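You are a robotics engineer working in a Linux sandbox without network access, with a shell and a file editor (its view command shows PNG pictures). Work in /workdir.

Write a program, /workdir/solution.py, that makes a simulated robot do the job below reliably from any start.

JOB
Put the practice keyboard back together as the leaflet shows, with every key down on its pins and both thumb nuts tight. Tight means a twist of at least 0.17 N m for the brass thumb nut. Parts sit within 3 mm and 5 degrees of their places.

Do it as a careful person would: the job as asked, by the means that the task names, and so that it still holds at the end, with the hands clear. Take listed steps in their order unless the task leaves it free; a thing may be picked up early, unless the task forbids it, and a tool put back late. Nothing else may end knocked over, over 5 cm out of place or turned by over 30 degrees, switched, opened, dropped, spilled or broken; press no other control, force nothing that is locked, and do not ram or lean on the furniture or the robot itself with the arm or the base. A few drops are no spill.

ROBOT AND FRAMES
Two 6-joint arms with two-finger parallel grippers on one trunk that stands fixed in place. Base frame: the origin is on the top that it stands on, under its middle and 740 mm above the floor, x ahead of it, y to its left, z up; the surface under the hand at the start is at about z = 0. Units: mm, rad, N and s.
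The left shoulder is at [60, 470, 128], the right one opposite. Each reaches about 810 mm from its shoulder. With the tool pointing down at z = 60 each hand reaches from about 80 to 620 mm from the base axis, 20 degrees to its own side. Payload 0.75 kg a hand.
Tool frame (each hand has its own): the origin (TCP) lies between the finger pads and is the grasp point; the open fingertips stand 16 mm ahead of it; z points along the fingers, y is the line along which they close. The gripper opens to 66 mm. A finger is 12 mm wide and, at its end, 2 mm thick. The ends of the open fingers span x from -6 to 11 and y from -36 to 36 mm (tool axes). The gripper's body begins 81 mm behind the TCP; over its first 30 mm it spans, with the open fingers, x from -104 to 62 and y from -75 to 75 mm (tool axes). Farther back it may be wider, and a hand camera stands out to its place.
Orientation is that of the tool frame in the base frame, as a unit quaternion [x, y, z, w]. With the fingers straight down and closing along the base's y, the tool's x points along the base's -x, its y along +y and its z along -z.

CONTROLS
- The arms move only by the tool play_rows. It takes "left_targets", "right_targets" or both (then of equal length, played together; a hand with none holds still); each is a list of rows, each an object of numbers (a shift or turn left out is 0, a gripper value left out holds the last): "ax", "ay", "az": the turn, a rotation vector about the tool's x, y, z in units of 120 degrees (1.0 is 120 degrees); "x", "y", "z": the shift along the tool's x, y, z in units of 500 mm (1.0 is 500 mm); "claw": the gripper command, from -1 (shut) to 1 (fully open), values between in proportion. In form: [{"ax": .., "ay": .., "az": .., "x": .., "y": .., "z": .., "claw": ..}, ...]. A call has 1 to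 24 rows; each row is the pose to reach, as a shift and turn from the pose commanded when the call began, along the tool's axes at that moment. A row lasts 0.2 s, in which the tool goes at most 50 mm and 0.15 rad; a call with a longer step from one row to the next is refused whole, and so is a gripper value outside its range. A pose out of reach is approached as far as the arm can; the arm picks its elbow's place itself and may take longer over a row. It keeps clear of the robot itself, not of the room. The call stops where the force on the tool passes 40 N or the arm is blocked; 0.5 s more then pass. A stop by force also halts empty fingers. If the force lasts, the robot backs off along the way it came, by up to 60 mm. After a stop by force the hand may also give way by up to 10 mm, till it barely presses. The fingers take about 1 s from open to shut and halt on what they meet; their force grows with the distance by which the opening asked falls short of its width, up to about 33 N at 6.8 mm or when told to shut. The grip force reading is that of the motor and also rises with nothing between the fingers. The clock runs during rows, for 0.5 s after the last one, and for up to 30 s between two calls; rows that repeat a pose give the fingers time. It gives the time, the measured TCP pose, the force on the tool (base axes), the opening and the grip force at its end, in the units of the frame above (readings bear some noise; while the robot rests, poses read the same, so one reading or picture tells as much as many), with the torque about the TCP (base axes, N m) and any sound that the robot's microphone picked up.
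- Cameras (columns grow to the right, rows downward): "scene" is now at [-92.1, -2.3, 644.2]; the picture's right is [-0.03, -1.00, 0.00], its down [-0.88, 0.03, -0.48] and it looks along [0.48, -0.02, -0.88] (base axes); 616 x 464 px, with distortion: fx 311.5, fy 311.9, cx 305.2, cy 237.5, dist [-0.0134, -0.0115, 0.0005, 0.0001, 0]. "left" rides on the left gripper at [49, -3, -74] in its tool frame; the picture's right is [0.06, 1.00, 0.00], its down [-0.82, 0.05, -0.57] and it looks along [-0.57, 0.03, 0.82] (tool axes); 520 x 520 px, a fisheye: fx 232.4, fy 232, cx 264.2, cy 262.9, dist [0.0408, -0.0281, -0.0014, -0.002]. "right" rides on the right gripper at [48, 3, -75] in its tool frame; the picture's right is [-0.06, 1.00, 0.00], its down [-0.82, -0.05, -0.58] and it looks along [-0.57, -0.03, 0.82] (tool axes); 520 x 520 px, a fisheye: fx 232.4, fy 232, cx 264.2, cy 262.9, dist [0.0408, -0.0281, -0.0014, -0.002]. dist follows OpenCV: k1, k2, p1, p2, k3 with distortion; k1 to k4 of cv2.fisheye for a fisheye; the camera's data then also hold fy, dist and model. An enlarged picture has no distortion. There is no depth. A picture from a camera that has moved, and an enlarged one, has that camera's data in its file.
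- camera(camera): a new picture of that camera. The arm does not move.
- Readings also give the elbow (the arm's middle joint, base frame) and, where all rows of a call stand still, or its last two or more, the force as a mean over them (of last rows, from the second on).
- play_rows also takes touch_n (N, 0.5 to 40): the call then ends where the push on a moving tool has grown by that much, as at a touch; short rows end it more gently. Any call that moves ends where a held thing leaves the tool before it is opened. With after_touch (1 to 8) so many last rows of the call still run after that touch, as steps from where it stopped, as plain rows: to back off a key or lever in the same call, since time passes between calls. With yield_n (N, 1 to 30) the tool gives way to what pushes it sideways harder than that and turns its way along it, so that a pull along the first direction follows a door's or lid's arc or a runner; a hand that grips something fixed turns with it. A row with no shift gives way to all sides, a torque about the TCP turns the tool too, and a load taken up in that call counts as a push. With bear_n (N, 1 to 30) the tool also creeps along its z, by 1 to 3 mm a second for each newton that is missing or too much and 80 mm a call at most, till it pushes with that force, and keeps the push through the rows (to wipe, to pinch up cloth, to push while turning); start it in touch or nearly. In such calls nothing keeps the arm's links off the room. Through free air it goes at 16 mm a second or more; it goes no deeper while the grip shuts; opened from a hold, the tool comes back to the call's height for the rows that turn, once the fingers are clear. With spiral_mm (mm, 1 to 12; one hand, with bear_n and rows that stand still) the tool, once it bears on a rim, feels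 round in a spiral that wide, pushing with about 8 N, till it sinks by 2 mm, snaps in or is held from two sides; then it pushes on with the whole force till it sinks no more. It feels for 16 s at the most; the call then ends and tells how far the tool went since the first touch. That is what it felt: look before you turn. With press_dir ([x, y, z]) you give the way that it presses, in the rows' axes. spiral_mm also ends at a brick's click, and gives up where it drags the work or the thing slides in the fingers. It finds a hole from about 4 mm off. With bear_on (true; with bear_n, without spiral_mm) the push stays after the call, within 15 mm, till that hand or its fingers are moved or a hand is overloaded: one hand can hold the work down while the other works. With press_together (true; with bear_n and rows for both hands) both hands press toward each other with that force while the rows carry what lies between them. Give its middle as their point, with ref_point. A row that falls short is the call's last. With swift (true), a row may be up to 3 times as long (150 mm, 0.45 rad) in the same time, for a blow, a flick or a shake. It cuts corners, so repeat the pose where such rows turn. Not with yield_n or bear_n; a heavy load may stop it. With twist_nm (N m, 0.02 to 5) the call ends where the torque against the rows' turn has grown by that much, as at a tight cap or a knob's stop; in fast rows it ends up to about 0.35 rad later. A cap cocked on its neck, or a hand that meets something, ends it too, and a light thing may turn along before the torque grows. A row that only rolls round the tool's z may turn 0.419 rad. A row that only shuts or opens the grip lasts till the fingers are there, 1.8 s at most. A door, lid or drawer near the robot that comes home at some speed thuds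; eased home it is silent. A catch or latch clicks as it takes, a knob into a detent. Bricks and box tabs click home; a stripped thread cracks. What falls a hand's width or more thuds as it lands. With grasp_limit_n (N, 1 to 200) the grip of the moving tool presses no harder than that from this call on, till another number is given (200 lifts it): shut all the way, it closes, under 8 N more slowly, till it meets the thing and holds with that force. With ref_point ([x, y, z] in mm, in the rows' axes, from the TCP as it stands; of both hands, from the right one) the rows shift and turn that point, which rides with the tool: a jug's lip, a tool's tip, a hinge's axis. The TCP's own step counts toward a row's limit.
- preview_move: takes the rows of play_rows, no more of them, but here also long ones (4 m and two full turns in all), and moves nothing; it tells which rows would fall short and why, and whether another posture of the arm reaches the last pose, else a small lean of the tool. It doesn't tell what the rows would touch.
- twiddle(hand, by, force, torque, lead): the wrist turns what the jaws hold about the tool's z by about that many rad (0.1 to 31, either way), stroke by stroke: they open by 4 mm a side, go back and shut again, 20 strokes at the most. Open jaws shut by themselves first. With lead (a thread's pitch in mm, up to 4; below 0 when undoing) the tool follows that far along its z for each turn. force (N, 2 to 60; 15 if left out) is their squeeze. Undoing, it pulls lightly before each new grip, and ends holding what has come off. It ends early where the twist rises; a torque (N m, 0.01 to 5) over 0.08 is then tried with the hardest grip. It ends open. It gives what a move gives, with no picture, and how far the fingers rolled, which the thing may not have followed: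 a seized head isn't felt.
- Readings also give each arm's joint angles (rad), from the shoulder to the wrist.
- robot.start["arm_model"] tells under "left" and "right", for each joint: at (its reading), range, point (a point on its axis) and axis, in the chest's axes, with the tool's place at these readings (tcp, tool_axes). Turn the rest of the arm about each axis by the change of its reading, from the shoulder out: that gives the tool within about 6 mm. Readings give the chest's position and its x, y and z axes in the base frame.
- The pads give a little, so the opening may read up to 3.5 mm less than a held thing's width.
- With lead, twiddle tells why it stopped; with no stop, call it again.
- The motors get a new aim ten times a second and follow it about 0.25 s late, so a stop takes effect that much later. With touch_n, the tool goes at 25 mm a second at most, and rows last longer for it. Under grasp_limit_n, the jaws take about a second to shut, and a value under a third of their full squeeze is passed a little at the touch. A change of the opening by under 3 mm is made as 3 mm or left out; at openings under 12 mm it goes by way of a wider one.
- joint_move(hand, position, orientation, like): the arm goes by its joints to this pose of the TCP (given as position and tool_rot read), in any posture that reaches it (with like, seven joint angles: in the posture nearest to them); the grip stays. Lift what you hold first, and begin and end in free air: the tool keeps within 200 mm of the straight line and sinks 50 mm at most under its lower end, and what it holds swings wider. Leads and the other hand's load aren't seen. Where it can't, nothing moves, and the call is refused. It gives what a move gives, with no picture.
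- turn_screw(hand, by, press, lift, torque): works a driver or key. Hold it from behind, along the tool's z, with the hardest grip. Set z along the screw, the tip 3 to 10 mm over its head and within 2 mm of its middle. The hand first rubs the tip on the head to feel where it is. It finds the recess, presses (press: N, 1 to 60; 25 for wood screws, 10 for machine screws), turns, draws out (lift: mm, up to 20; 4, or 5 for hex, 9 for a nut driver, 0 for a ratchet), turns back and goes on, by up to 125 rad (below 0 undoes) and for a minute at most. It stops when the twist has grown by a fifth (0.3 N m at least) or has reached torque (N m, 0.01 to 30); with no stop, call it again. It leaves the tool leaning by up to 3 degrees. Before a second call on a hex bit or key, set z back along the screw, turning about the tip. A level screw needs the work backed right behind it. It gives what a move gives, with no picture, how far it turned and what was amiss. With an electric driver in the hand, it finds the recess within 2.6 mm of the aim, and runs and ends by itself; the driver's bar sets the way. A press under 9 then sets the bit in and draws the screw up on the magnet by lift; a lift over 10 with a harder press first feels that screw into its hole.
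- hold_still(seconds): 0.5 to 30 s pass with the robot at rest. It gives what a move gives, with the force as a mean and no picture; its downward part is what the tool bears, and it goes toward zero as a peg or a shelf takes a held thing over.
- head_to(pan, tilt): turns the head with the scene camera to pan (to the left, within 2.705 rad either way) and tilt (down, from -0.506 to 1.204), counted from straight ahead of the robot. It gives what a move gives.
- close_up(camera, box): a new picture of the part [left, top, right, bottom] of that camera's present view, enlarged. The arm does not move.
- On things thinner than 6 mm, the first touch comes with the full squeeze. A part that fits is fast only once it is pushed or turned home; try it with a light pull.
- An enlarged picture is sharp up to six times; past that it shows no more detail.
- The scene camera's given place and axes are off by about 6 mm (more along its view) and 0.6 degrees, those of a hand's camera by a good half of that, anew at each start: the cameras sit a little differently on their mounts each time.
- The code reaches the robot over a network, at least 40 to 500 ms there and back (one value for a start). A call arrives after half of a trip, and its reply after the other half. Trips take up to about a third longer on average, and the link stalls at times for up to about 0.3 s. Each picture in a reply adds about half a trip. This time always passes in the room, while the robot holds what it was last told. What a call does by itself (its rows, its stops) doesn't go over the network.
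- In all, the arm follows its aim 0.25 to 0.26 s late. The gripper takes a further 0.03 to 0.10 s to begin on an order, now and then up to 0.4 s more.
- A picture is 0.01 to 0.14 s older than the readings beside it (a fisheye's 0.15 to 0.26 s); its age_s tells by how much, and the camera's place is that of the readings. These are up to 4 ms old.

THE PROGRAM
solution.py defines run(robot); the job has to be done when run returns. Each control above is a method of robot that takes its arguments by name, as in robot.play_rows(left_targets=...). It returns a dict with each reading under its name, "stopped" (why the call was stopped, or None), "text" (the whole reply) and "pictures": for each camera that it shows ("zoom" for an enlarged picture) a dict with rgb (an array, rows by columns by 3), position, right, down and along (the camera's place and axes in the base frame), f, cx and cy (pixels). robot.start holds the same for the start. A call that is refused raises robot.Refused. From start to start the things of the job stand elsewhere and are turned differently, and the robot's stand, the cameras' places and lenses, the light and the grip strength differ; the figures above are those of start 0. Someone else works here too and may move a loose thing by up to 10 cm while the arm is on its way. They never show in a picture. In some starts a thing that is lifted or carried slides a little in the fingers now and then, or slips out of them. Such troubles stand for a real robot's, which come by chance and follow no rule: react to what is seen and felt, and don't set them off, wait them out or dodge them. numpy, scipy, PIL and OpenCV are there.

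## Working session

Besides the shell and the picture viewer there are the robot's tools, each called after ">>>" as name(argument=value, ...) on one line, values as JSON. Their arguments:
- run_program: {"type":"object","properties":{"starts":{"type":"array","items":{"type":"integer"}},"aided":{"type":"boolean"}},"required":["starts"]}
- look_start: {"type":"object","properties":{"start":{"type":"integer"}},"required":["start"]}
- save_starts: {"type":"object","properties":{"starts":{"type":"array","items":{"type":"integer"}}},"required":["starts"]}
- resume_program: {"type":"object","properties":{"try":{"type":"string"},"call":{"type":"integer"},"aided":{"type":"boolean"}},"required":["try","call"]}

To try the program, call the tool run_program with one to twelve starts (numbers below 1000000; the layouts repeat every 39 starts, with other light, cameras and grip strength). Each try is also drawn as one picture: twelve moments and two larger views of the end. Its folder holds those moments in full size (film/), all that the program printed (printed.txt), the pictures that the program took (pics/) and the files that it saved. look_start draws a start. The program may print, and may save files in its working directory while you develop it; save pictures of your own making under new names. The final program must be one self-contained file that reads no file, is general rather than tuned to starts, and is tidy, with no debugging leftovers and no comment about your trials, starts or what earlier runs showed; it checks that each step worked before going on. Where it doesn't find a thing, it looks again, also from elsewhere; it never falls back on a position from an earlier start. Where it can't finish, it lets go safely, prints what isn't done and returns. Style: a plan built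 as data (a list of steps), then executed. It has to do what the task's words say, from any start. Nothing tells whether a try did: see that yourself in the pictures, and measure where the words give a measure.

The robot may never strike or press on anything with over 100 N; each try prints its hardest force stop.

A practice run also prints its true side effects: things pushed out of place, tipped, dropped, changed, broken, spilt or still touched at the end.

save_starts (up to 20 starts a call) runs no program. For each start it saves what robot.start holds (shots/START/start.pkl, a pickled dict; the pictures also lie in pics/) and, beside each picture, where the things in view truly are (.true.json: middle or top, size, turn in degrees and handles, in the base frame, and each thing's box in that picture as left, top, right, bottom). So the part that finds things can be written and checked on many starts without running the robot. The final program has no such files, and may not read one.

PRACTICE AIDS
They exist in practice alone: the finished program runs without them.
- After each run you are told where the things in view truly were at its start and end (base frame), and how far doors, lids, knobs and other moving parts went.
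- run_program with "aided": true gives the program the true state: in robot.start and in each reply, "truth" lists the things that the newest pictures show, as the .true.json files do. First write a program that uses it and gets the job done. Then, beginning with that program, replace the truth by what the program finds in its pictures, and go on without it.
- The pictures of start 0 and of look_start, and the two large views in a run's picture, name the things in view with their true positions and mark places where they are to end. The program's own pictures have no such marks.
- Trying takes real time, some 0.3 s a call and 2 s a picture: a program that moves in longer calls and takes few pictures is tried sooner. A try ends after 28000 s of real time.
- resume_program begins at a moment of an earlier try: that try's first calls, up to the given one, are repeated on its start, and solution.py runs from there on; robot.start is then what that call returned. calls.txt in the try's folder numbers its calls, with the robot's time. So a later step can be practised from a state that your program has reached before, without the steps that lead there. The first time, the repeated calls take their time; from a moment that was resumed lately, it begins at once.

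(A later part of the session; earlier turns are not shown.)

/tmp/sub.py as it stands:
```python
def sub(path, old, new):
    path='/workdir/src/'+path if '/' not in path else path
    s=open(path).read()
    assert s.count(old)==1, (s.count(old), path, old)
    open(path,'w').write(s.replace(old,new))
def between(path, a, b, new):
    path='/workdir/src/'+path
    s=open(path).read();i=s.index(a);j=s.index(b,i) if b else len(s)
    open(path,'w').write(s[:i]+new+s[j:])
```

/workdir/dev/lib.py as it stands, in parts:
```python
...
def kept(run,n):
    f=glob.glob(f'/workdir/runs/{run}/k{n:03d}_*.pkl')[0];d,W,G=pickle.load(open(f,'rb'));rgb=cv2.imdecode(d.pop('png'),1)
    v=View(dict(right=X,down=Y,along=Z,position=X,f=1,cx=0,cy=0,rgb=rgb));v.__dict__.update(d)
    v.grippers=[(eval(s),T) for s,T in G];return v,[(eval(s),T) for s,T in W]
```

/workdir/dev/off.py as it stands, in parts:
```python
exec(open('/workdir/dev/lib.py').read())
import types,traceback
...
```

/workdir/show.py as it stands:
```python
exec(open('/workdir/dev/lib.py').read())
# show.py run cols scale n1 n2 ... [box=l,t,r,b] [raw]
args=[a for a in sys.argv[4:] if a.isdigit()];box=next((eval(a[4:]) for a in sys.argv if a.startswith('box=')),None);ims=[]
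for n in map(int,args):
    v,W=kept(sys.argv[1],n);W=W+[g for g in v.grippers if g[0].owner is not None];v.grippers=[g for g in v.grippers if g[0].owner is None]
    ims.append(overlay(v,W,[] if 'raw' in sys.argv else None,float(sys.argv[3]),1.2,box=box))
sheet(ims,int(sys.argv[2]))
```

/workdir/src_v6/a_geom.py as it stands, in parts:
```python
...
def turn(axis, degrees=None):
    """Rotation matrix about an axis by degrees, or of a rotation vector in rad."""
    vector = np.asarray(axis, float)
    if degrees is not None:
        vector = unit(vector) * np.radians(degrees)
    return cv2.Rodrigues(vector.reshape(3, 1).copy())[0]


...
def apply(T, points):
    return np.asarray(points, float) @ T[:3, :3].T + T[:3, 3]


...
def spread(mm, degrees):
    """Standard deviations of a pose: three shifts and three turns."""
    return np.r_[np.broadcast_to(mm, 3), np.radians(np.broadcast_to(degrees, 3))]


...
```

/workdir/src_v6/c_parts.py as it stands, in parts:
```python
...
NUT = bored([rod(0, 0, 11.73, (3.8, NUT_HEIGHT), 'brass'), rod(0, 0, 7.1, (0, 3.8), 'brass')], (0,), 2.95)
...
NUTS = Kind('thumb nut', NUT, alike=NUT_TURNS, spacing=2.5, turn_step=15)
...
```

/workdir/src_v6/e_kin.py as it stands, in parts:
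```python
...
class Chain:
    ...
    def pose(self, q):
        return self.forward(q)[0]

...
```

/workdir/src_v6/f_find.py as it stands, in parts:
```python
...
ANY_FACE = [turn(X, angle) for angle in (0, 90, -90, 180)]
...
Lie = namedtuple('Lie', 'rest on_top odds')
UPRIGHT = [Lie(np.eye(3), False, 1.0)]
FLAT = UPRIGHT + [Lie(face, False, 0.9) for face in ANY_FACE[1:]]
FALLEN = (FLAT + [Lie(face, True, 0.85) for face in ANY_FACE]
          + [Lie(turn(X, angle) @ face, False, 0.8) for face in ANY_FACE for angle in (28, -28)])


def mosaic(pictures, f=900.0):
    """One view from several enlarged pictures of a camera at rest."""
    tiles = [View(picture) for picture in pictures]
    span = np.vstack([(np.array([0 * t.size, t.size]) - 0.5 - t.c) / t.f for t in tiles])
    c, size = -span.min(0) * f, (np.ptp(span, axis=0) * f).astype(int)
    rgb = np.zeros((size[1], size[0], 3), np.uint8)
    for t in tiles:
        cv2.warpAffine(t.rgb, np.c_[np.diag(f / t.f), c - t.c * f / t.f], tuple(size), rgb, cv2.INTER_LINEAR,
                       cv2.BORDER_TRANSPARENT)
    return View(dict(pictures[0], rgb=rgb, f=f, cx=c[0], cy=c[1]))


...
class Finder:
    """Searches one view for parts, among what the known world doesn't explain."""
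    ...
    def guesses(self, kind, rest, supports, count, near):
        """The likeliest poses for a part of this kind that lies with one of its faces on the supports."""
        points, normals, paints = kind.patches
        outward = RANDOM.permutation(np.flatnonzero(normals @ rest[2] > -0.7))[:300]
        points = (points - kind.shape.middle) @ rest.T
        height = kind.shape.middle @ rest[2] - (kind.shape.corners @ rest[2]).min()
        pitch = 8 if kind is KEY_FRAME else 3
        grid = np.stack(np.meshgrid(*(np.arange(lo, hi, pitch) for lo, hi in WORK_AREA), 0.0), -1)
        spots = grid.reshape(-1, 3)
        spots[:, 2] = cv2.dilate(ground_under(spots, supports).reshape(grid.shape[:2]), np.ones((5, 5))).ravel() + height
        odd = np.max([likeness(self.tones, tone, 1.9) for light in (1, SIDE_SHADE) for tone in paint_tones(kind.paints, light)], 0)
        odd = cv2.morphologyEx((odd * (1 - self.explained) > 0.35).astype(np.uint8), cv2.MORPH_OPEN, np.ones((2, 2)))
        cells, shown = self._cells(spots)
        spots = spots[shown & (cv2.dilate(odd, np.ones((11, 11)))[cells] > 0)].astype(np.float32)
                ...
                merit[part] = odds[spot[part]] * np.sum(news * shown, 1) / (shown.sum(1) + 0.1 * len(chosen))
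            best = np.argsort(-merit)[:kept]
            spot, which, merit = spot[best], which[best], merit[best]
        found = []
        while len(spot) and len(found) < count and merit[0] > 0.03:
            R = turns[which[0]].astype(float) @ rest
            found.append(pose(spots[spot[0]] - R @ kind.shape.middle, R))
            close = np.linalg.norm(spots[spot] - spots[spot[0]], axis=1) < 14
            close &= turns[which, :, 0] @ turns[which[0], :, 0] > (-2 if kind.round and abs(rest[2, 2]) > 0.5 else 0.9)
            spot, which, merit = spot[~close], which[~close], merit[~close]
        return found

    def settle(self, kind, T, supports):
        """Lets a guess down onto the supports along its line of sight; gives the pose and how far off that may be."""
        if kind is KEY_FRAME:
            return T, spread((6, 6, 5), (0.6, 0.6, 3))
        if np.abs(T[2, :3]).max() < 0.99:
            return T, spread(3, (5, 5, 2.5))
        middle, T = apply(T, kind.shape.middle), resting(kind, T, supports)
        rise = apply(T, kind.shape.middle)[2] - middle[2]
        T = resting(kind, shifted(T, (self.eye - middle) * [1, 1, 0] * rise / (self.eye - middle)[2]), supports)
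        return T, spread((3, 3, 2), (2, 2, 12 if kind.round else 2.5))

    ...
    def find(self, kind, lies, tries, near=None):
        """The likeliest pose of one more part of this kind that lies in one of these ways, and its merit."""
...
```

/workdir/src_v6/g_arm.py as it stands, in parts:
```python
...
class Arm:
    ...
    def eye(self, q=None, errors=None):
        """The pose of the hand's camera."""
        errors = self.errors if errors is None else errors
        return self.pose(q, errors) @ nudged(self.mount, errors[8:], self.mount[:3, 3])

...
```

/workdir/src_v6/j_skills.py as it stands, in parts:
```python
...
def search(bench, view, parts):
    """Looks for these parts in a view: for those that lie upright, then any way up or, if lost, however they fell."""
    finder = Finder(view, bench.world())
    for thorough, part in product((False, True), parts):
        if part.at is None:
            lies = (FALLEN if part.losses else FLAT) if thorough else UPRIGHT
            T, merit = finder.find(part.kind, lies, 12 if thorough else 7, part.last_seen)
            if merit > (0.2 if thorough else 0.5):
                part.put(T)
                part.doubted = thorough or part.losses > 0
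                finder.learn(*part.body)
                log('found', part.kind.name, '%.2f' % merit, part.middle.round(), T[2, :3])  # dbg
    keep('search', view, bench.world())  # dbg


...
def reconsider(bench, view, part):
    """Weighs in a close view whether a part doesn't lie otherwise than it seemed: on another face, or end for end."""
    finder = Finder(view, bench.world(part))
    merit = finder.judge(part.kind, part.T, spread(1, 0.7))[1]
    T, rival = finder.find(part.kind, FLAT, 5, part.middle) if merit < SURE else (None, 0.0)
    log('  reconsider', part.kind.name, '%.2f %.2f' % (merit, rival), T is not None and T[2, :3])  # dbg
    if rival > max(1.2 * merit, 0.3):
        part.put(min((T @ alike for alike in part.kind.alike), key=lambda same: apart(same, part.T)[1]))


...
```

```bash
cd /workdir; awk '/== seating the red rail/{f=1} /== seating the left thumb/{f=0} f' runs/035_start224/log.txt | grep -v "follow\|  frame\|travel.*470" | cut -c1-150 | sed 's/  */ /g' | sed -n 1,48p; echo ------; awk '/== seating the left thumb nut/{f=1} /== tight/{f=0} f' runs/035_start166/log.txt | grep -v "follow\|  frame\|glide\|grip\| at \|seen" | cut -c1-150 | sed 's/  */ /g' | sed -n 1,50p
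```

```text
2811 == seating the red rail t 1827.7 call 961
2811 route red rail 2.4 [('right', array([-50., 0., 4.]), array([ 0., 0., -1.]), 0)]
2811 travel right [223. -78. 94.] via 2 margin 2.0 q [ 1.19 0.33 1.58 -0.04 1.26 2.79]
2821 grip right 53.0 53.0 0.0 None
2822 slide 0.14 0.14 (np.float64(0.5473830058978073), np.float64(0.8998815975977706))
2822 sight red rail 0.14 [-13.43 0.53 0.13 0.06 2.14 0.58]
2822 [k313]
2866 found red rail 0.47 [206. 31. 14.] [-0.01 0.01 1. ]
2866 [k314]
2867 route red rail 4.9 [('right', array([0., 0., 5.]), array([-0.3, 0. , -1. ]), 0)]
2867 travel right [205. 8. 91.] via 2 margin 7.0 q [1.24 0.42 1.48 0.07 1.02 2.79]
2892 grip right 53.0 53.0 0.1 None
2893 slide 0.56 0.56 (np.float64(0.18874711214453793), np.float64(0.09661652958472529))
2893 sight red rail 0.56 [-2.04 -3.03 -1.28 0.17 0.04 -0.68]
2893 [k315]
2900 reconsider red rail 0.44 0.44 [ 0.02 -0. 1. ]
2907 grip right 31.0 30.8 0.1 None
2909 glide right None [-1.07 -1.37 -2.21 -0.25 0.04 -0.15] [ 2. 0. 7. -2. -3. 5.] F [1.6, 1.1, 1.6]
2910 glide right None [ 0.45 0.74 0.77 0.2 -0.15 0.04] [ 0. -1. -1. -2. -2. -0.] F [-1.5, -4.8, 0.6]
2911 sight red rail 0.59 [ 0.33 -0.83 0.04 -0.04 0.04 -0.05]
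2911 [k316]
2913 glide right None [-0.46 -0.17 -1.06 -0.06 0.07 0.12] [ 0. 1. 1. 2. -1. -3.] F [0.5, 0.8, 1.1]
2914 glide right None [-0.04 0.31 0.28 0.04 -0.05 -0.03] [ 1. -0. -1. -1. -0. 2.] F [-0.5, -4.5, 0.6]
2915 glide right 0 [ 0.53 0.17 1.21 0.1 -0.23 0.01] [ 0. -2. 0. -4. -1. 2.] F [-1.3, -1.4, 1.2]
2937 grip right 0 20.3 28.7 None
2941 grip right 31.0 31.2 0.1 None
2944 glide right None [-0.06 -1.12 1.21 0.16 0.18 -0.06] [-2. -6. 6. 5. -1. -3.] F [1.7, 6.5, -0.8]
2944 TROUBLE seating the red rail Trouble('the fingers missed the red rail') 
2954 sight thumb nut 0.73 [ 0.01 0.05 -0.05 0.02 0.03 0. ]
2954 [k317]
2954 sight thumb nut 0.63 [ 0.07 0.09 0. -0. -0.03 0. ]
2954 [k318]
2985 found red rail 0.46 [204. 31. 14.] [-0.01 0. 1. ]
2985 [k319]
2985 == seating the red rail t 1923.4 call 996
2985 route red rail 3.2 [('right', array([0., 0., 5.]), array([-0.3, 0. , -1. ]), 0)]
2985 travel right [204. 12. 92.] via 2 margin 7.0 q [ 1.25 0.43 1.45 0.08 1.04 -0.35]
3011 grip right 53.0 53.4 0.1 None
3012 slide 0.42 0.42 (np.float64(0.18612221493152387), np.float64(0.1506471103521162))
3012 sight red rail 0.42 [-0.76 -1.32 -0.63 -1.24 0.05 -0.23]
3012 [k320]
3019 reconsider red rail 0.31 0.26 [0.08 0. 1. ]
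3025 grip right 31.0 31.2 0.1 None
3027 glide right None [ 1.52 -0.09 0.64 0.21 -0.16 0.06] [-3. -2. 2. -1. -4. -4.] F [-0.1, -5.2, 0.4]
3028 glide right None [-2.67 -1.28 -2.72 -0.73 0.3 -0.11] [ 4. 5. -0. -1. 9. 7.] F [-1.1, -6.4, -0.4]
3029 sight red rail 0.28 [-0.35 0.05 -0.05 -0. 0. -0.01]
3029 [k321]
3031 glide right None [-0.29 0.25 -0.28 -0.3 -0.05 0.13] [ 2. 4. -6. -3. 7. 1.] F [-0.2, -0.7, -3.6]
------
2097 == seating the left thumb nut t 1427.9 call 765
2097 route left thumb nut 0.0 [('left', array([0., 0., 5.]), array([ 0., 0., -1.]), 0)]
2097 travel right [ 280. -470. 280.] via 2 margin 2.0 q [ 0.06 -0.49 1.87 -0.03 1.74 0.06]
2101 travel left [282. 349. 95.] via 2 margin 7.0 q [ 0.48 -0.24 2.3 0.02 1.11 -2.09]
2107 sight thumb nut 0.69 [ 3.04 2.78 -0.15 -0.01 0.06 -0. ]
2107 [k247]
2112 sight thumb nut 0.58 [-0.17 -0.12 -1.77 0.05 -0.2 0. ]
2112 [k248]
2120 sight thumb nut 0.52 [-1.22 -0.95 -0.32 0.16 -0.26 0. ]
2120 [k249]
2120 route left thumb nut 0.0 [('left', array([-1., -1., 6.]), array([ 0., 0., -1.]), 0)]
2120 travel left [436. 83. 131.] via 2 margin 3.0 q [ 0.79 0.69 0.87 -0. 1.61 1.9 ]
2132 sight thumb nut 0.60 [-0.19 -0.55 1.42 0.35 0.29 0. ]
2132 [k250]
2132 [k251]
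2140 sight thumb nut 0.62 [-0.28 -0.5 1.02 -0.21 0.29 -0. ]
2140 [k252]
2140 [k253]
2162 sight thumb nut 0.64 [-0.22 -0.2 0.36 -0.28 0.08 -0. ]
2162 [k254]
2162 [k255]
2180 sight thumb nut 0.63 [ 0.07 0.03 -0.34 -0.02 0.26 -0. ]
2180 [k256]
2180 [k257]
2194 sight thumb nut 0.63 [ 0.25 0.17 0.81 -0.03 0.09 -0. ]
2194 [k258]
2194 [k259]
2194 SEATED left thumb nut 0.63 [0.25 0.16 0.8 ] [0.63]
2194 == seating the right thumb nut t 1495.9 call 806
2194 route right thumb nut inf []
2194 TROUBLE seating the right thumb nut Trouble('no thumb nut was found that can be brought to its place') 
2196 travel left [280. 470. 280.] via 2 margin 7.0 q [-0.02 -0.44 1.83 0.01 1.78 0.03]
2243 found thumb nut 0.33 [ 531. -351. 11.] [-0.1 1. -0. ]
2243 [k260]
2243 == seating the right thumb nut t 1504.2 call 816
2243 route right thumb nut 4.8 [('right', array([-0., -4., 8.]), array([-0. , -1. , -0.3]), 0)]
2243 travel right [ 555. -355. 84.] via 2 margin 7.0 q [ 0.21 0.81 0.84 0.09 1.78 -2.45]
2267 sight thumb nut 0.36 [ 0.38 1.47 0.03 -0. -0. -0.14]
2267 [k261]
2267 travel right [ 578. -338. 160.] via 2 margin 3.3 q [ 0.28 0.63 0.87 -0.03 1.62 0. ]
2274 found thumb nut 0.55 [ 537. -351. 7.] [-0. -0. 1.]
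2274 [k262]
2274 route right thumb nut 0.0 [('right', array([0., 0., 5.]), array([ 0., 0., -1.]), 0)]
2274 travel right [ 539. -349. 86.] via 2 margin 7.0 q [ 0.27 0.49 1.36 -0.03 1.27 -0.76]
2279 sight thumb nut 0.50 [ 0.29 0.14 -0.01 0.01 0.05 0. ]
2279 [k263]
2284 reconsider thumb nut 0.41 0.40 [0. 0.01 1. ]
2291 sight thumb nut 0.43 [-0.23 0.08 0.03 0.04 0.14 0. ]
2291 [k264]
2311 sight thumb nut 0.48 [-2.41 -3.8 -3.28 -0.74 0.37 0.01]
```

```bash
cd /workdir; awk '/== seating the red rail/{f=1} /== seating the left thumb/{f=0} f' runs/035_start224/log.txt | grep "route\|found\|grip right 0\|grip left 0\|TROU\|SEATED" | cut -c1-150 | sed 's/  */ /g'; python show.py 035_start224 3 1 313 315 316; ./sl 035_start224 "slat" | cut -c1-900
```

```text
2811 route red rail 2.4 [('right', array([-50., 0., 4.]), array([ 0., 0., -1.]), 0)]
2866 found red rail 0.47 [206. 31. 14.] [-0.01 0.01 1. ]
2867 route red rail 4.9 [('right', array([0., 0., 5.]), array([-0.3, 0. , -1. ]), 0)]
2937 grip right 0 20.3 28.7 None
2944 TROUBLE seating the red rail Trouble('the fingers missed the red rail') 
2985 found red rail 0.46 [204. 31. 14.] [-0.01 0. 1. ]
2985 route red rail 3.2 [('right', array([0., 0., 5.]), array([-0.3, 0. , -1. ]), 0)]
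3031 route red rail 3.3 [('left', array([-25., 0., 5.]), array([ 0.3, -0. , -1. ]), 0)]
3062 route red rail 3.4 [('right', array([0., 0., 7.]), array([-0.5, 0. , -0.9]), 0)]
3115 found red rail 0.31 [203. 29. 14.] [ 0.03 -0. 1. ]
3115 route red rail 3.5 [('right', array([-25., 0., 5.]), array([ 0.3, 0. , -1. ]), 0)]
3194 grip right 0 20.3 29.5 None
3200 TROUBLE seating the red rail Trouble('the fingers missed the red rail') 
3241 found red rail 0.46 [204. 31. 14.] [-0.01 0. 1. ]
3241 route red rail 4.0 [('left', array([0., 0., 7.]), array([ 0.5, 0. , -0.9]), 0)]
3312 grip left 0 20.3 28.7 None
3317 TROUBLE seating the red rail Trouble('the fingers missed the red rail') 
3362 found red rail 0.46 [204. 31. 14.] [-0.01 0. 1. ]
3363 route red rail 4.5 [('right', array([25., 0., 5.]), array([-0.3, 0. , -1. ]), 0)]
3432 grip right 0 20.3 29.3 None
3440 TROUBLE seating the red rail Trouble('the fingers missed the red rail') 
3486 found red rail 0.46 [204. 31. 14.] [ 0.01 -0.01 1. ]
3487 route red rail 4.3 [('left', array([-25., 0., 5.]), array([ 0.3, -0. , -1. ]), 0)]
3555 grip left 0 20.3 29.1 None
3559 TROUBLE seating the red rail Trouble('the fingers missed the red rail') 
3603 found red rail 0.47 [204. 31. 14.] [-0.01 0. 1. ]
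3603 route red rail 4.4 [('right', array([-25., 0., 7.]), array([-0.5, 0. , -0.9]), 0)]
3671 found red rail 0.33 [206. 36. 15.] [-0.09 -0.36 0.93]
3671 route red rail 11.8 [('right', array([-50., 0., 5.]), array([ 0.3, 0. , -1. ]), -7)]
3707 route red rail 4.5 [('left', array([-25., 0., 7.]), array([-0.5, 0. , -0.9]), 0)]
3766 grip left 0 20.3 29.0 None
3772 TROUBLE seating the red rail Trouble('the fingers missed the red rail') 
3815 found red rail 0.47 [204. 31. 14.] [-0.01 0. 1. ]
3816 route red rail 4.7 [('left', array([-50., 0., 5.]), array([ 0.3, 0. , -1. ]), 0)]
3875 grip left 0 16.8 28.1 None
3880 route red rail 0.0 [('left', array([-50., -0., 10.]), array([ 0.2, -0. , -1. ]), 0)]
3948 SEATED red rail 0.71 [-1.3 0.51 1.68 -0.04 0.5 1.38] [0.71]

2170 == seating the front slat t 1540.5 call 772
  route front slat 5.2 [('right', ([0., 0., 20.]), ([0., 0., -1.]), 0)] [k232][k233][k234]route front slat 4.0 [('right', ([-1., -0., 20.]), ([-0., 0., -1.]), 0)] [k235][k236]
  2198 seen [3.0 2.5 65.4 2.3 2.4 68.0]  h48/49 h40/39[k237][k238]
  2208 seen [-2.4 -1.5 39.4 -4.1 -1.5 38.9]  h41/40 h34/34 h30/30 h23/24[k239][k240]
  2220 seen [-1.1 0.1 25.6 1.7 0.1 23.5]  h20/20 h18/18 h18/18 h18/18[k241][k242]
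  2241 seen [0.5 0.3 18.5 0.7 0.3 17.1]  h17/18 h28/28 h24/24[k243][k244]
  2267 seen [1.0 -0.7 26.4 1.1 -0.7 23.6]  h20/20 h19/19 h27/26 h23/23 h21/23 h18/18 h18/19 h18/19[k245][k246]
  2302 seen [-0.1 -0.8 19. -0.5 -0.8 19.7]  h19/20 h27/27 h22/24[k247][k248]
  2317 seen [0.3 -0.3 22.8 1.3 -0.3 21.8]  h20/20 h19/19 h19/19 h18/19[k249][k250]
  2341 seen [1.0 1.2 15.3 -0.1 1.2 21.2]  h28/29 h23/22[k251][k252]
  2356 seen [0.0 0.7 27.4 0.8 0.6 21.1]  h20/20 h20/20 h19/20 h19/21[k253][k254]
  2376 seen [-0.1 0.1 18.6 -0.8 0.1 21.1]  h19/20 h27/27 h22/22[k255][k256]
  2399 seen [0.4 -0.8 21.1 0.0 -0.8 21.9]  h21/21 h19/20 h19/19 h19/20[k257][k258]
  2426 seen [0.6 -0.3 17.2 0.0 -0.3 20.5]  h18/20 h27/27 h23/23[k259][k260][k261][k262]
  2446 seen [1.2 -2.1 23.6 -0.0 -2.1 25.1]  h22/21 h21/20 h27/27 h22/23 h21/22 h20/21 h19/21 h19/21[k263][k264]
  2489 seen [0.8 -1.6 18.1 -0.2 -1.7 22.8] 
  2497 TROUBLE seating the front slat Trouble("the front slat didn't find its guides")[k265][k266][k267][k268][k269][k270]
2516 == seating the front slat t 1696.1 call 879
  route front slat 2.2 [('right', ([5., 0., 26.]), ([0. , -0.1, -1.]), 0)] [k271][k272]
  2525 seen [6.4 9.1 56.7 1.3 7.8 79.3]  h46/48 h39/36[k273][k274]
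  2533 seen [0.6 -1.2 51.2 -0.2 -2.4 29.4]  h35/35 h28/28 h24/25[k275][k276]
  2543 seen [0.4 0.6 27.8 0.2 0.6 29.7]  h20/21 h19/21 h28/29 h23/22 h21/21 h20/20 h27/28 h25/26 h20/20 h19/19 h14/14 h12/12[k277][k278]
  2585 seen [-0.4 1.3 2.5 0.4 0.3 22.9]  h28/29 h23/24[k279][k280]
  2600 seen [-0.1 -0.0 25.2 0.7 -0.0 23.2]  h22/22 h21/21 h27/28 h23/23 h21/21 h21/21 h20/22 h20/22[k281][k282]
  2643 seen [2.5 0.6 18.1 -0.4 0.5 23.1]  h29/29 h23/23[k283][k284]
  2660 seen [-0.7 -0.7 22.6 0.1 -0.7 23.3]  h21/22 h19/20 h27/28 h23/23 h20/20 h19/19 h13/14 h12/13[k285][k286]
  2702 seen [-0.8 2.9 3.8 2.5 2.1 21.8]  h28/29 h24/24[k287][k288]
  2717 seen [1.3 0.3 23.9 0.0 0.3 25.2]  h21/21 h21/21 h27/26 h23/23 h21/21 h21/21 h29/30 h22/23 h19/20 h17/18 h11/11[k289][k290]
  2767 seen [-0.8 0.7 8.6 -1.1 0.7 11.1] [k291][k292]
  2779 seen [-0.9 0.7 7.4 -1.2 0.7 10.0] [k293][k294][k295][k296][k297][k298][k299][k300][k301][k302]
  2800 SEATED front slat 0.8 [-1.2 -0.2 4.6 -1.1 -0.2 5.0] [0.8 0.7 0.5 0.6 0.4] [k303][k304][k305][k306][k307][k308][k309][k310][k311][k312]
  2808 SEATED front slat 0.9 [-0.1 0.2 2.7 -0.7 0.2 3.7] [0.9 0.7 0.4 0.7 0.3] 
```

View /workdir/pics/tmp.png

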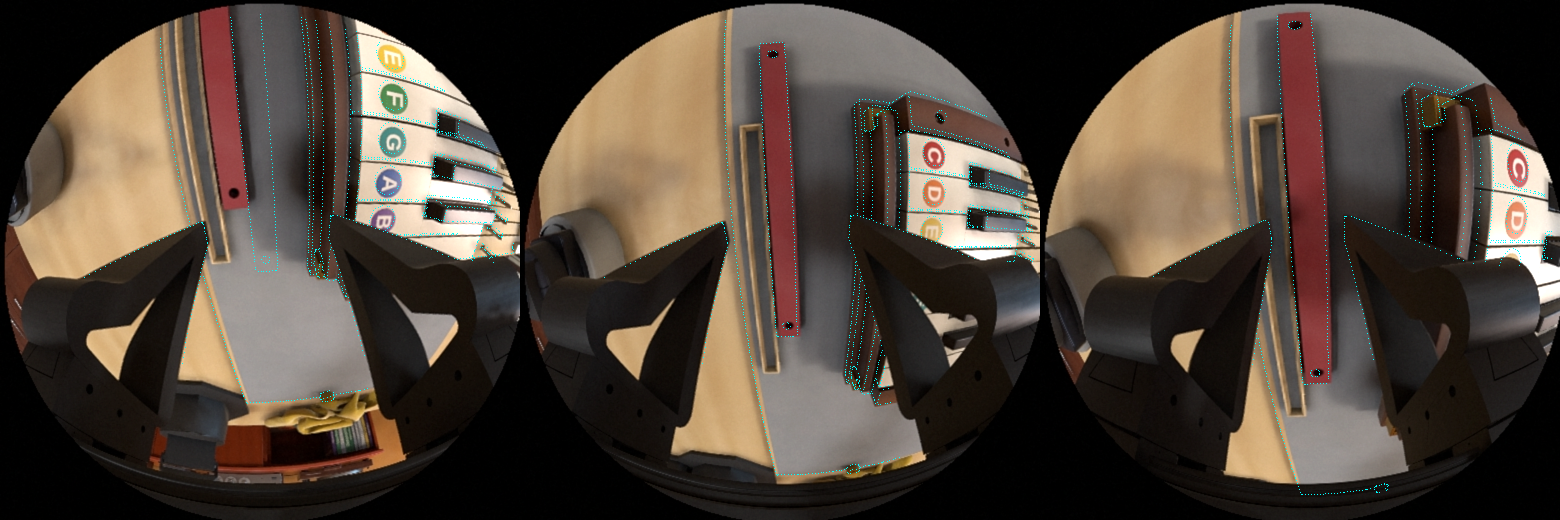

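```bash
cd /workdir; grep "found cheek" runs/035_start214/log.txt | head -3; awk '/== seating the right cheek/{f=1} /== seating the front/{f=0} f' runs/035_start214/log.txt | grep "route\|found\|grip right 0\|grip left 0\|TROU\|SEATED\|make room\|reconsider" | cut -c1-250 | sed 's/  */ /g'; for r in 166 186 208 211 226 224 214 210; do echo -n "$r: "; grep -c PECK runs/035_start$r/log.txt | tr '\n' ' '; grep -c ASTRAY runs/035_start$r/log.txt | tr '\n' ' '; tail -1 runs/035_start$r/log.txt | cut -c1-5; done; ./nutlog 035_start186 035_start226 | cut -c1-220 | grep -v "^  h[2-9]"
```

```text
 408 found cheek 0.80 [464. 395.  25.] [0.02 0.   1.  ]
 464 found cheek 0.55 [ 545. -406.   10.] [ 0.01 -1.    0.01]
1736 found cheek 0.46 [ 548. -405.   10.] [ 0.01 -1.    0.01]
1631 route right cheek inf []
1631 make room cheek right [ 546. -403. 37.] [16, -16]
1643 grip right 0 0.0 22.7 None
1659 TROUBLE seating the right cheek Trouble('no cheek was found that can be brought to its place') 
1736 found cheek 0.46 [ 548. -405. 10.] [ 0.01 -1. 0.01]
1743 route right cheek inf []
1743 make room cheek right [ 548. -403. 37.] [16, -16]
1768 grip right 0 0.0 22.6 None
1783 TROUBLE seating the right cheek Trouble('no cheek was found that can be brought to its place') 
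1867 found cheek 0.48 [ 554. -407. 7.] [-0.02 -1. 0. ]
1872 route right cheek inf []
1873 make room cheek right [ 554. -410. 34.] [16, -16]
1893 grip right 0 0.0 24.2 None
1906 TROUBLE seating the right cheek Trouble('no cheek was found that can be brought to its place') 
1980 found cheek 0.48 [ 553. -406. 6.] [0.02 1. 0.01]
1984 route right cheek inf []
1985 make room cheek right [ 553. -404. 33.] [16, -16]
2007 grip right 0 0.0 21.7 None
2023 TROUBLE seating the right cheek Trouble('no cheek was found that can be brought to its place') 
2117 found cheek 0.49 [ 556. -407. 6.] [-0.03 -1. 0. ]
2122 route right cheek inf []
2123 make room cheek right [ 556. -410. 33.] [16, -16]
2144 grip right 0 0.0 22.8 None
2157 TROUBLE seating the right cheek Trouble('no cheek was found that can be brought to its place') 
2240 found cheek 0.49 [ 553. -404. 7.] [-0.02 -1. 0. ]
2245 route right cheek inf []
2245 make room cheek right [ 553. -406. 34.] [16, -16]
2268 grip right 0 0.0 25.5 None
2284 TROUBLE seating the right cheek Trouble('no cheek was found that can be brought to its place') 
2365 found cheek 0.47 [ 548. -400. 10.] [-0.02 -1. -0.01]
2370 route right cheek 22.6 [('right', array([-18., -2., 17.]), array([ 0.5, 0.9, -0. ]), 0), ('left', array([36., -2., 17.]), array([-0.5, 0.9, -0. ]), 0), ('right', array([ 0., 0., 26.]), array([ 0., 0., -1.]), 0)]
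2398 reconsider cheek 0.16 0.05 [-0.06 0.07 1. ]
2411 grip right 0 33.3 31.4 None
2416 route right cheek 20.5 [('right', array([-18., -0., 17.]), array([0.5, 0.9, 0. ]), 0), ('left', array([36., -2., 17.]), array([-0.5, 0.9, -0. ]), 0), ('right', array([ 0., 0., 26.]), array([ 0., 0., -1.]), 0)]
2448 grip left 0 33.3 32.5 None
2457 route right cheek 10.0 [('left', array([36., -3., 17.]), array([-0.5, 0.9, -0. ]), 0), ('right', array([ 0., 0., 26.]), array([ 0., 0., -1.]), 0)]
2483 grip right 0 20.8 31.9 None
2495 route right cheek 2.4 [('right', array([ 0., 0., 26.]), array([-0., -0., -1.]), 0)]
2548 SEATED right cheek 0.91 [ 0.03 -0.04 0.56 0.03 -0.27 0.51] [0.91]
166: 0 0 3613 
186: 1 0 3368 
208: 0 0 3888 
211: 0 0 2791 
226: 5 0 3258 
224: 10 0 6023 
214: 0 0 4581 
210: 1 0 3289 
##### 035_start186
412 found thumb nut 0.62 [287. 394. 16.] [0.01 0. 1. ]
417 found thumb nut 0.55 [ 328. -381. 16.] [-0.01 0. 1. ]
2011 found thumb nut 0.56 [335. 436. 15.] [-0. -0. 1.]

1983 == seating the left thumb nut t 1360.3 call 781
  R0.0 R0.0 R0.0 R0.0 se[-1.42 -0.39 33.49] se[-1.24 0.54 12.4 ] se[-0.75 0.46 2.03] se[-1.09 0.54 1.38] SE[-0.39 0.12 0.89] [0.58] 
2087 == seating the right thumb nut t 1436.0 call 834
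  R0.0 R0.0 se[-1.78 -0.3 33.77] se[-1.05 -1.42 11.67] se[-0.09 0.08 0.82] se[-0.08 0.12 0.92] SE[-0.01 0.12 1.06] [0.62] 
2155 == tightening the left thumb nut t 1488.8 call 871
  
  h1.79 [-0.8 0.9 0.3 -0.0 0.1 -0.8] [425.0 25.2 -1.9]  - 2.35 0.13 23.0 22.5 [1.0, -1.1, 0.0]
  h0.99 [ 0.7 -0.4 0.8 -0.1 0.0 -0.8] [424.3 26.5 -2.2]  True -2.45 -0.18 21.6 14.5 [-1.0, 0.2, 0.2] 0.22 0.26 0.26 0.29 0.32
  h0.61 [ -2.2 3.7 39.6 -1.1 -1.1 -17.6] [421.3 26.2 -1.6] 
2707 == tightening the right thumb nut t 1645.9 call 965
  
  h1.66 [-0.3 0.1 0.6 0.4 0.0 -0.9] [421.2 24.2 0.2]  - 2.35 0.1 22.7 19.1 [3.2, 1.9, 0.4]
  h1.08 [ 0.1 0.2 -1.2 0.7 -0.2 -1.0] [421.6 24.1 0.1 ]  - 2.35 0.05 21.6 13.1 [4.2, 2.5, 0.3]
  h-0.02 [ 0.8 -0.7 -0.5 0.9 -0.3 -0.9] [420.6 24.3 0.4]  True -1.79 -0.29 21.6 16.2 [-2.5, -1.4, -0.3] 0.20 0.24 0.23 0.28 0.30 0.32
  h0.52 [ -5.3 -3.3 39.3 3.4 0.1 -57.3] [422.0 24.9 0.7] 
##### 035_start226
421 found thumb nut 0.59 [281. 349. 16.] [-0.01 -0. 1. ]
424 found thumb nut 0.54 [ 313. -422. 15.] [-0. 0. 1.]
2102 found thumb nut 0.61 [217. 395. 15.] [-0. -0. 1.]

2067 == seating the left thumb nut t 1382.1 call 787
  R0.0 R0.0 R0.0 R0.0 se[-0.33 0.98 35.64] se[-0.63 -0.72 13.6 ] se[-0.38 -0.31 3.71] se[0.47 -0.24 1.11] SE[-0.03 -0.09 0.62] [0.57] 
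2177 == seating the right thumb nut t 1468.7 call 845
  R0.0 R0.0 se[-3.19 2.94 34.81] se[-1.19 0.42 11.45] se[-0.5 -0.04 1.75] se[-0.83 0.17 1.32] SE[-0.06 0.1 0.77] [0.67] 
2276 == tightening the left thumb nut t 1540.3 call 892
  
  h1.28 [-0.2 0.3 -1.0 0.5 0.1 -1.0] [404.3 -14.0 -0.1]  True 2.28 -0.13 21.3 29.4 [-2.1, 2.4, -0.5] 0.12 0.37 0.36
  h1.03 [-3.3 3.6 34.9 -1.3 -0.5 73.6 ] [403.1 -13.4 0.1 ] 
2705 == tightening the right thumb nut t 1691.1 call 975
  
  h1.43 [ 0.3 0.4 2.9 0.2 0.2 -0.7] [400.5 -14.8 -0.7]  True 2.33 -0.02 22.1 32.3 [-2.3, 0.1, -1.6] 0.30 0.30 0.27
  h0.72 [-3.1 -4.4 37.7 -0.1 -1.2 69.8] [401.8 -15.1 -1.0] 
```

```bash
cd /workdir; python - <<'P'
exec(open('/tmp/sub.py').read())
f='f_find.py'
between(f,"UPRIGHT = [Lie","def mosaic",'''UPRIGHT = [Lie(np.eye(3), False, 1.0)]


def lies_of(kind, fallen):
    """The ways in which a part may lie: on any face or, a nut, tipped onto its rim; after a fall also on top or aslant."""
    faces = [turn(X, angle) for angle in (0, 180, 90, 39)] if kind.round else ANY_FACE
    lies = UPRIGHT + [Lie(face, False, 0.9) for face in faces[1:]]
    if fallen:
        lies += [Lie(face, True, 0.85) for face in faces]
        lies += [Lie(turn(X, angle) @ face, False, 0.8) for face in faces for angle in (28, -28) if not kind.round]
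    return lies


''')
sub(f,"height = kind.shape.middle @ rest[2] - (kind.shape.corners @ rest[2]).min()","height = kind.shape.middle @ rest[2] - (kind.skin @ rest[2]).min()")
sub(f,"kind.round and abs(rest[2, 2]) > 0.5 else","kind.round and abs(rest[2, 2]) > 0.9 else")
sub(f,"            return T, spread(3, (5, 5, 2.5))","            return T, spread(3, (5, 5, 12 if kind.round else 2.5))")
f='j_skills.py'
sub(f,"lies = (FALLEN if part.losses else FLAT) if thorough else UPRIGHT","lies = lies_of(part.kind, part.losses > 0) if thorough else UPRIGHT")
sub(f,"finder.find(part.kind, FLAT, 5, part.middle)","finder.find(part.kind, lies_of(part.kind, False), 5, part.middle)")
P
grep -n "FLAT\|FALLEN" src/*; cat > /tmp/n1.py <<'P'
exec(open('/workdir/dev/lib.py').read())
for n,p in ((240,(256,354,16)),(244,(274,382,15)),(245,(309,-435,15)),(247,(313,-438,15)),(255,(334,-447,15)),(241,(256,354,16)),(242,(256,354,16)),(246,(309,-435,15)),(248,(313,-438,15)),(249,(313,-438,15)),(251,(313,-438,15)),(252,(313,-438,15)),(254,(313,-438,15)),(256,(334,-447,15))):
    v,W=kept('035_start211',n); p=np.array(p,float)
    W=[b for b in W if not (b[0] is NUT and np.linalg.norm(b[1][:3,3]-p)<60)]
    W=W+[(NUT,pose(q)) for q in ([274,382,8],[309,-435,8]) if np.sign(q[1])!=np.sign(p[1]) and not any(b[0] is NUT for b in W)]
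    F=Finder(v,W); out=[]
    for lie in lies_of(NUTS,False):
        T,m=F.find(NUTS,[lie._replace(odds=1)],5,p)
        out.append('%.2f '%m+('' if T is None else '%s %s'%(apply(T,NUT.middle).round(),T[:3,2].round(2))))
    print(n,' | '.join(out),flush=True)
P
python /tmp/n1.py | sed 's/  */ /g'
```

```text
240 0.58 [256. 353. 16.] [0. 0. 1.] | 0.46 [259. 356. 15.] [-0. -0. -1.] | 0.48 [255. 351. 19.] [ 0.59 0.81 -0. ] | 0.32 [254. 353. 19.] [ 0.35 -0.53 0.77]
244 0.41 [272. 379. 15.] [0. 0. 1.] | 0.52 [274. 382. 15.] [-0. 0. -1.] | 0.40 [270. 380. 20.] [ 0.15 -0.99 0. ] | 0.37 [271. 375. 18.] [0.12 0.6 0.79]
245 0.47 [ 309. -435. 15.] [ 0. -0. 1.] | 0.37 [ 312. -437. 15.] [ 0. 0. -1.] | 0.41 [ 309. -434. 19.] [-0.82 0.57 0. ] | 0.32 [ 308. -432. 18.] [-0.57 0.31 0.76]
247 0.33 [ 313. -437. 17.] [ 0. -0. 1.] | 0.28 [ 315. -439. 18.] [ 0. -0. -1.] | 0.11 [ 348. -498. 12.] [-0.89 -0.46 0. ] | 0.46 [ 313. -437. 19.] [-0.45 0.45 0.77]
255 0.48 [ 334. -447. 15.] [ 0. -0. 1.] | 0.35 [ 337. -450. 15.] [ 0. 0. -1.] | 0.34 [ 334. -443. 20.] [-0.72 -0.7 -0. ] | 0.33 [ 331. -442. 18.] [ 0.17 -0.6 0.78]
241 0.50 [258. 355. 15.] [-0. 0. 1.] | 0.48 [259. 355. 15.] [ 0.01 0. -1. ] | 0.32 [257. 357. 20.] [ 0.01 -1. 0. ] | 0.28 [257. 355. 18.] [ 0.49 -0.44 0.75]
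242 0.56 [258. 355. 14.] [-0. -0. 1.] | 0.43 [259. 356. 16.] [ 0. 0. -1.] | 0.29 [255. 357. 19.] [ 0.77 -0.64 0. ] | 0.30 [257. 355. 18.] [ 0.39 -0.54 0.75]
246 0.48 [ 308. -435. 14.] [-0. -0. 1.] | 0.52 [ 307. -435. 15.] [-0.01 -0. -1. ] | 0.31 [ 309. -437. 20.] [-0.35 0.94 -0. ] | 0.31 [ 308. -434. 19.] [-0.66 -0.03 0.75]
248 0.29 [ 312. -437. 15.] [-0. 0. 1.] | 0.34 [ 312. -437. 16.] [-0. 0. -1.] | 0.06 [ 330. -526. 12.] [-0.54 -0.84 -0. ] | 0.26 [ 312. -439. 18.] [-0.47 0.47 0.75]
249 0.30 [ 312. -437. 15.] [-0. -0. 1.] | 0.43 [ 312. -437. 16.] [ 0. 0. -1.] | 0.03 [ 352. -540. 12.] [-0.26 -0.97 -0. ] | 0.19 [ 311. -440. 18.] [0.31 0.54 0.78]
251 0.18 [ 314. -440. 16.] [-0. 0. 1.] | 0.19 [ 313. -438. 15.] [ 0. 0. -1.] | 0.22 [ 314. -440. 19.] [ 1. -0.09 -0. ] | 0.21 [ 313. -440. 21.] [0.01 0.64 0.77]
252 0.32 [ 312. -437. 15.] [-0. -0. 1.] | 0.42 [ 312. -437. 16.] [ 0. 0. -1.] | 0.03 [ 373. -546. 12.] [-0.49 -0.87 -0. ] | 0.22 [ 312. -440. 18.] [-0.35 0.52 0.78]
254 0.27 [ 311. -439. 15.] [-0. 0. 1.] | 0.27 [ 312. -438. 15.] [-0. 0. -1.] | 0.29 [ 309. -438. 20.] [ 1. -0.06 -0. ] | 0.27 [ 311. -438. 18.] [0.54 0.36 0.76]
256 0.34 [ 332. -447. 15.] [-0.01 -0. 1. ] | 0.41 [ 332. -448. 15.] [ 0.01 -0. -1. ] | 0.27 [ 334. -446. 20.] [-1. -0.06 0. ] | 0.28 [ 335. -447. 19.] [-0.5 0.29 0.81]
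```

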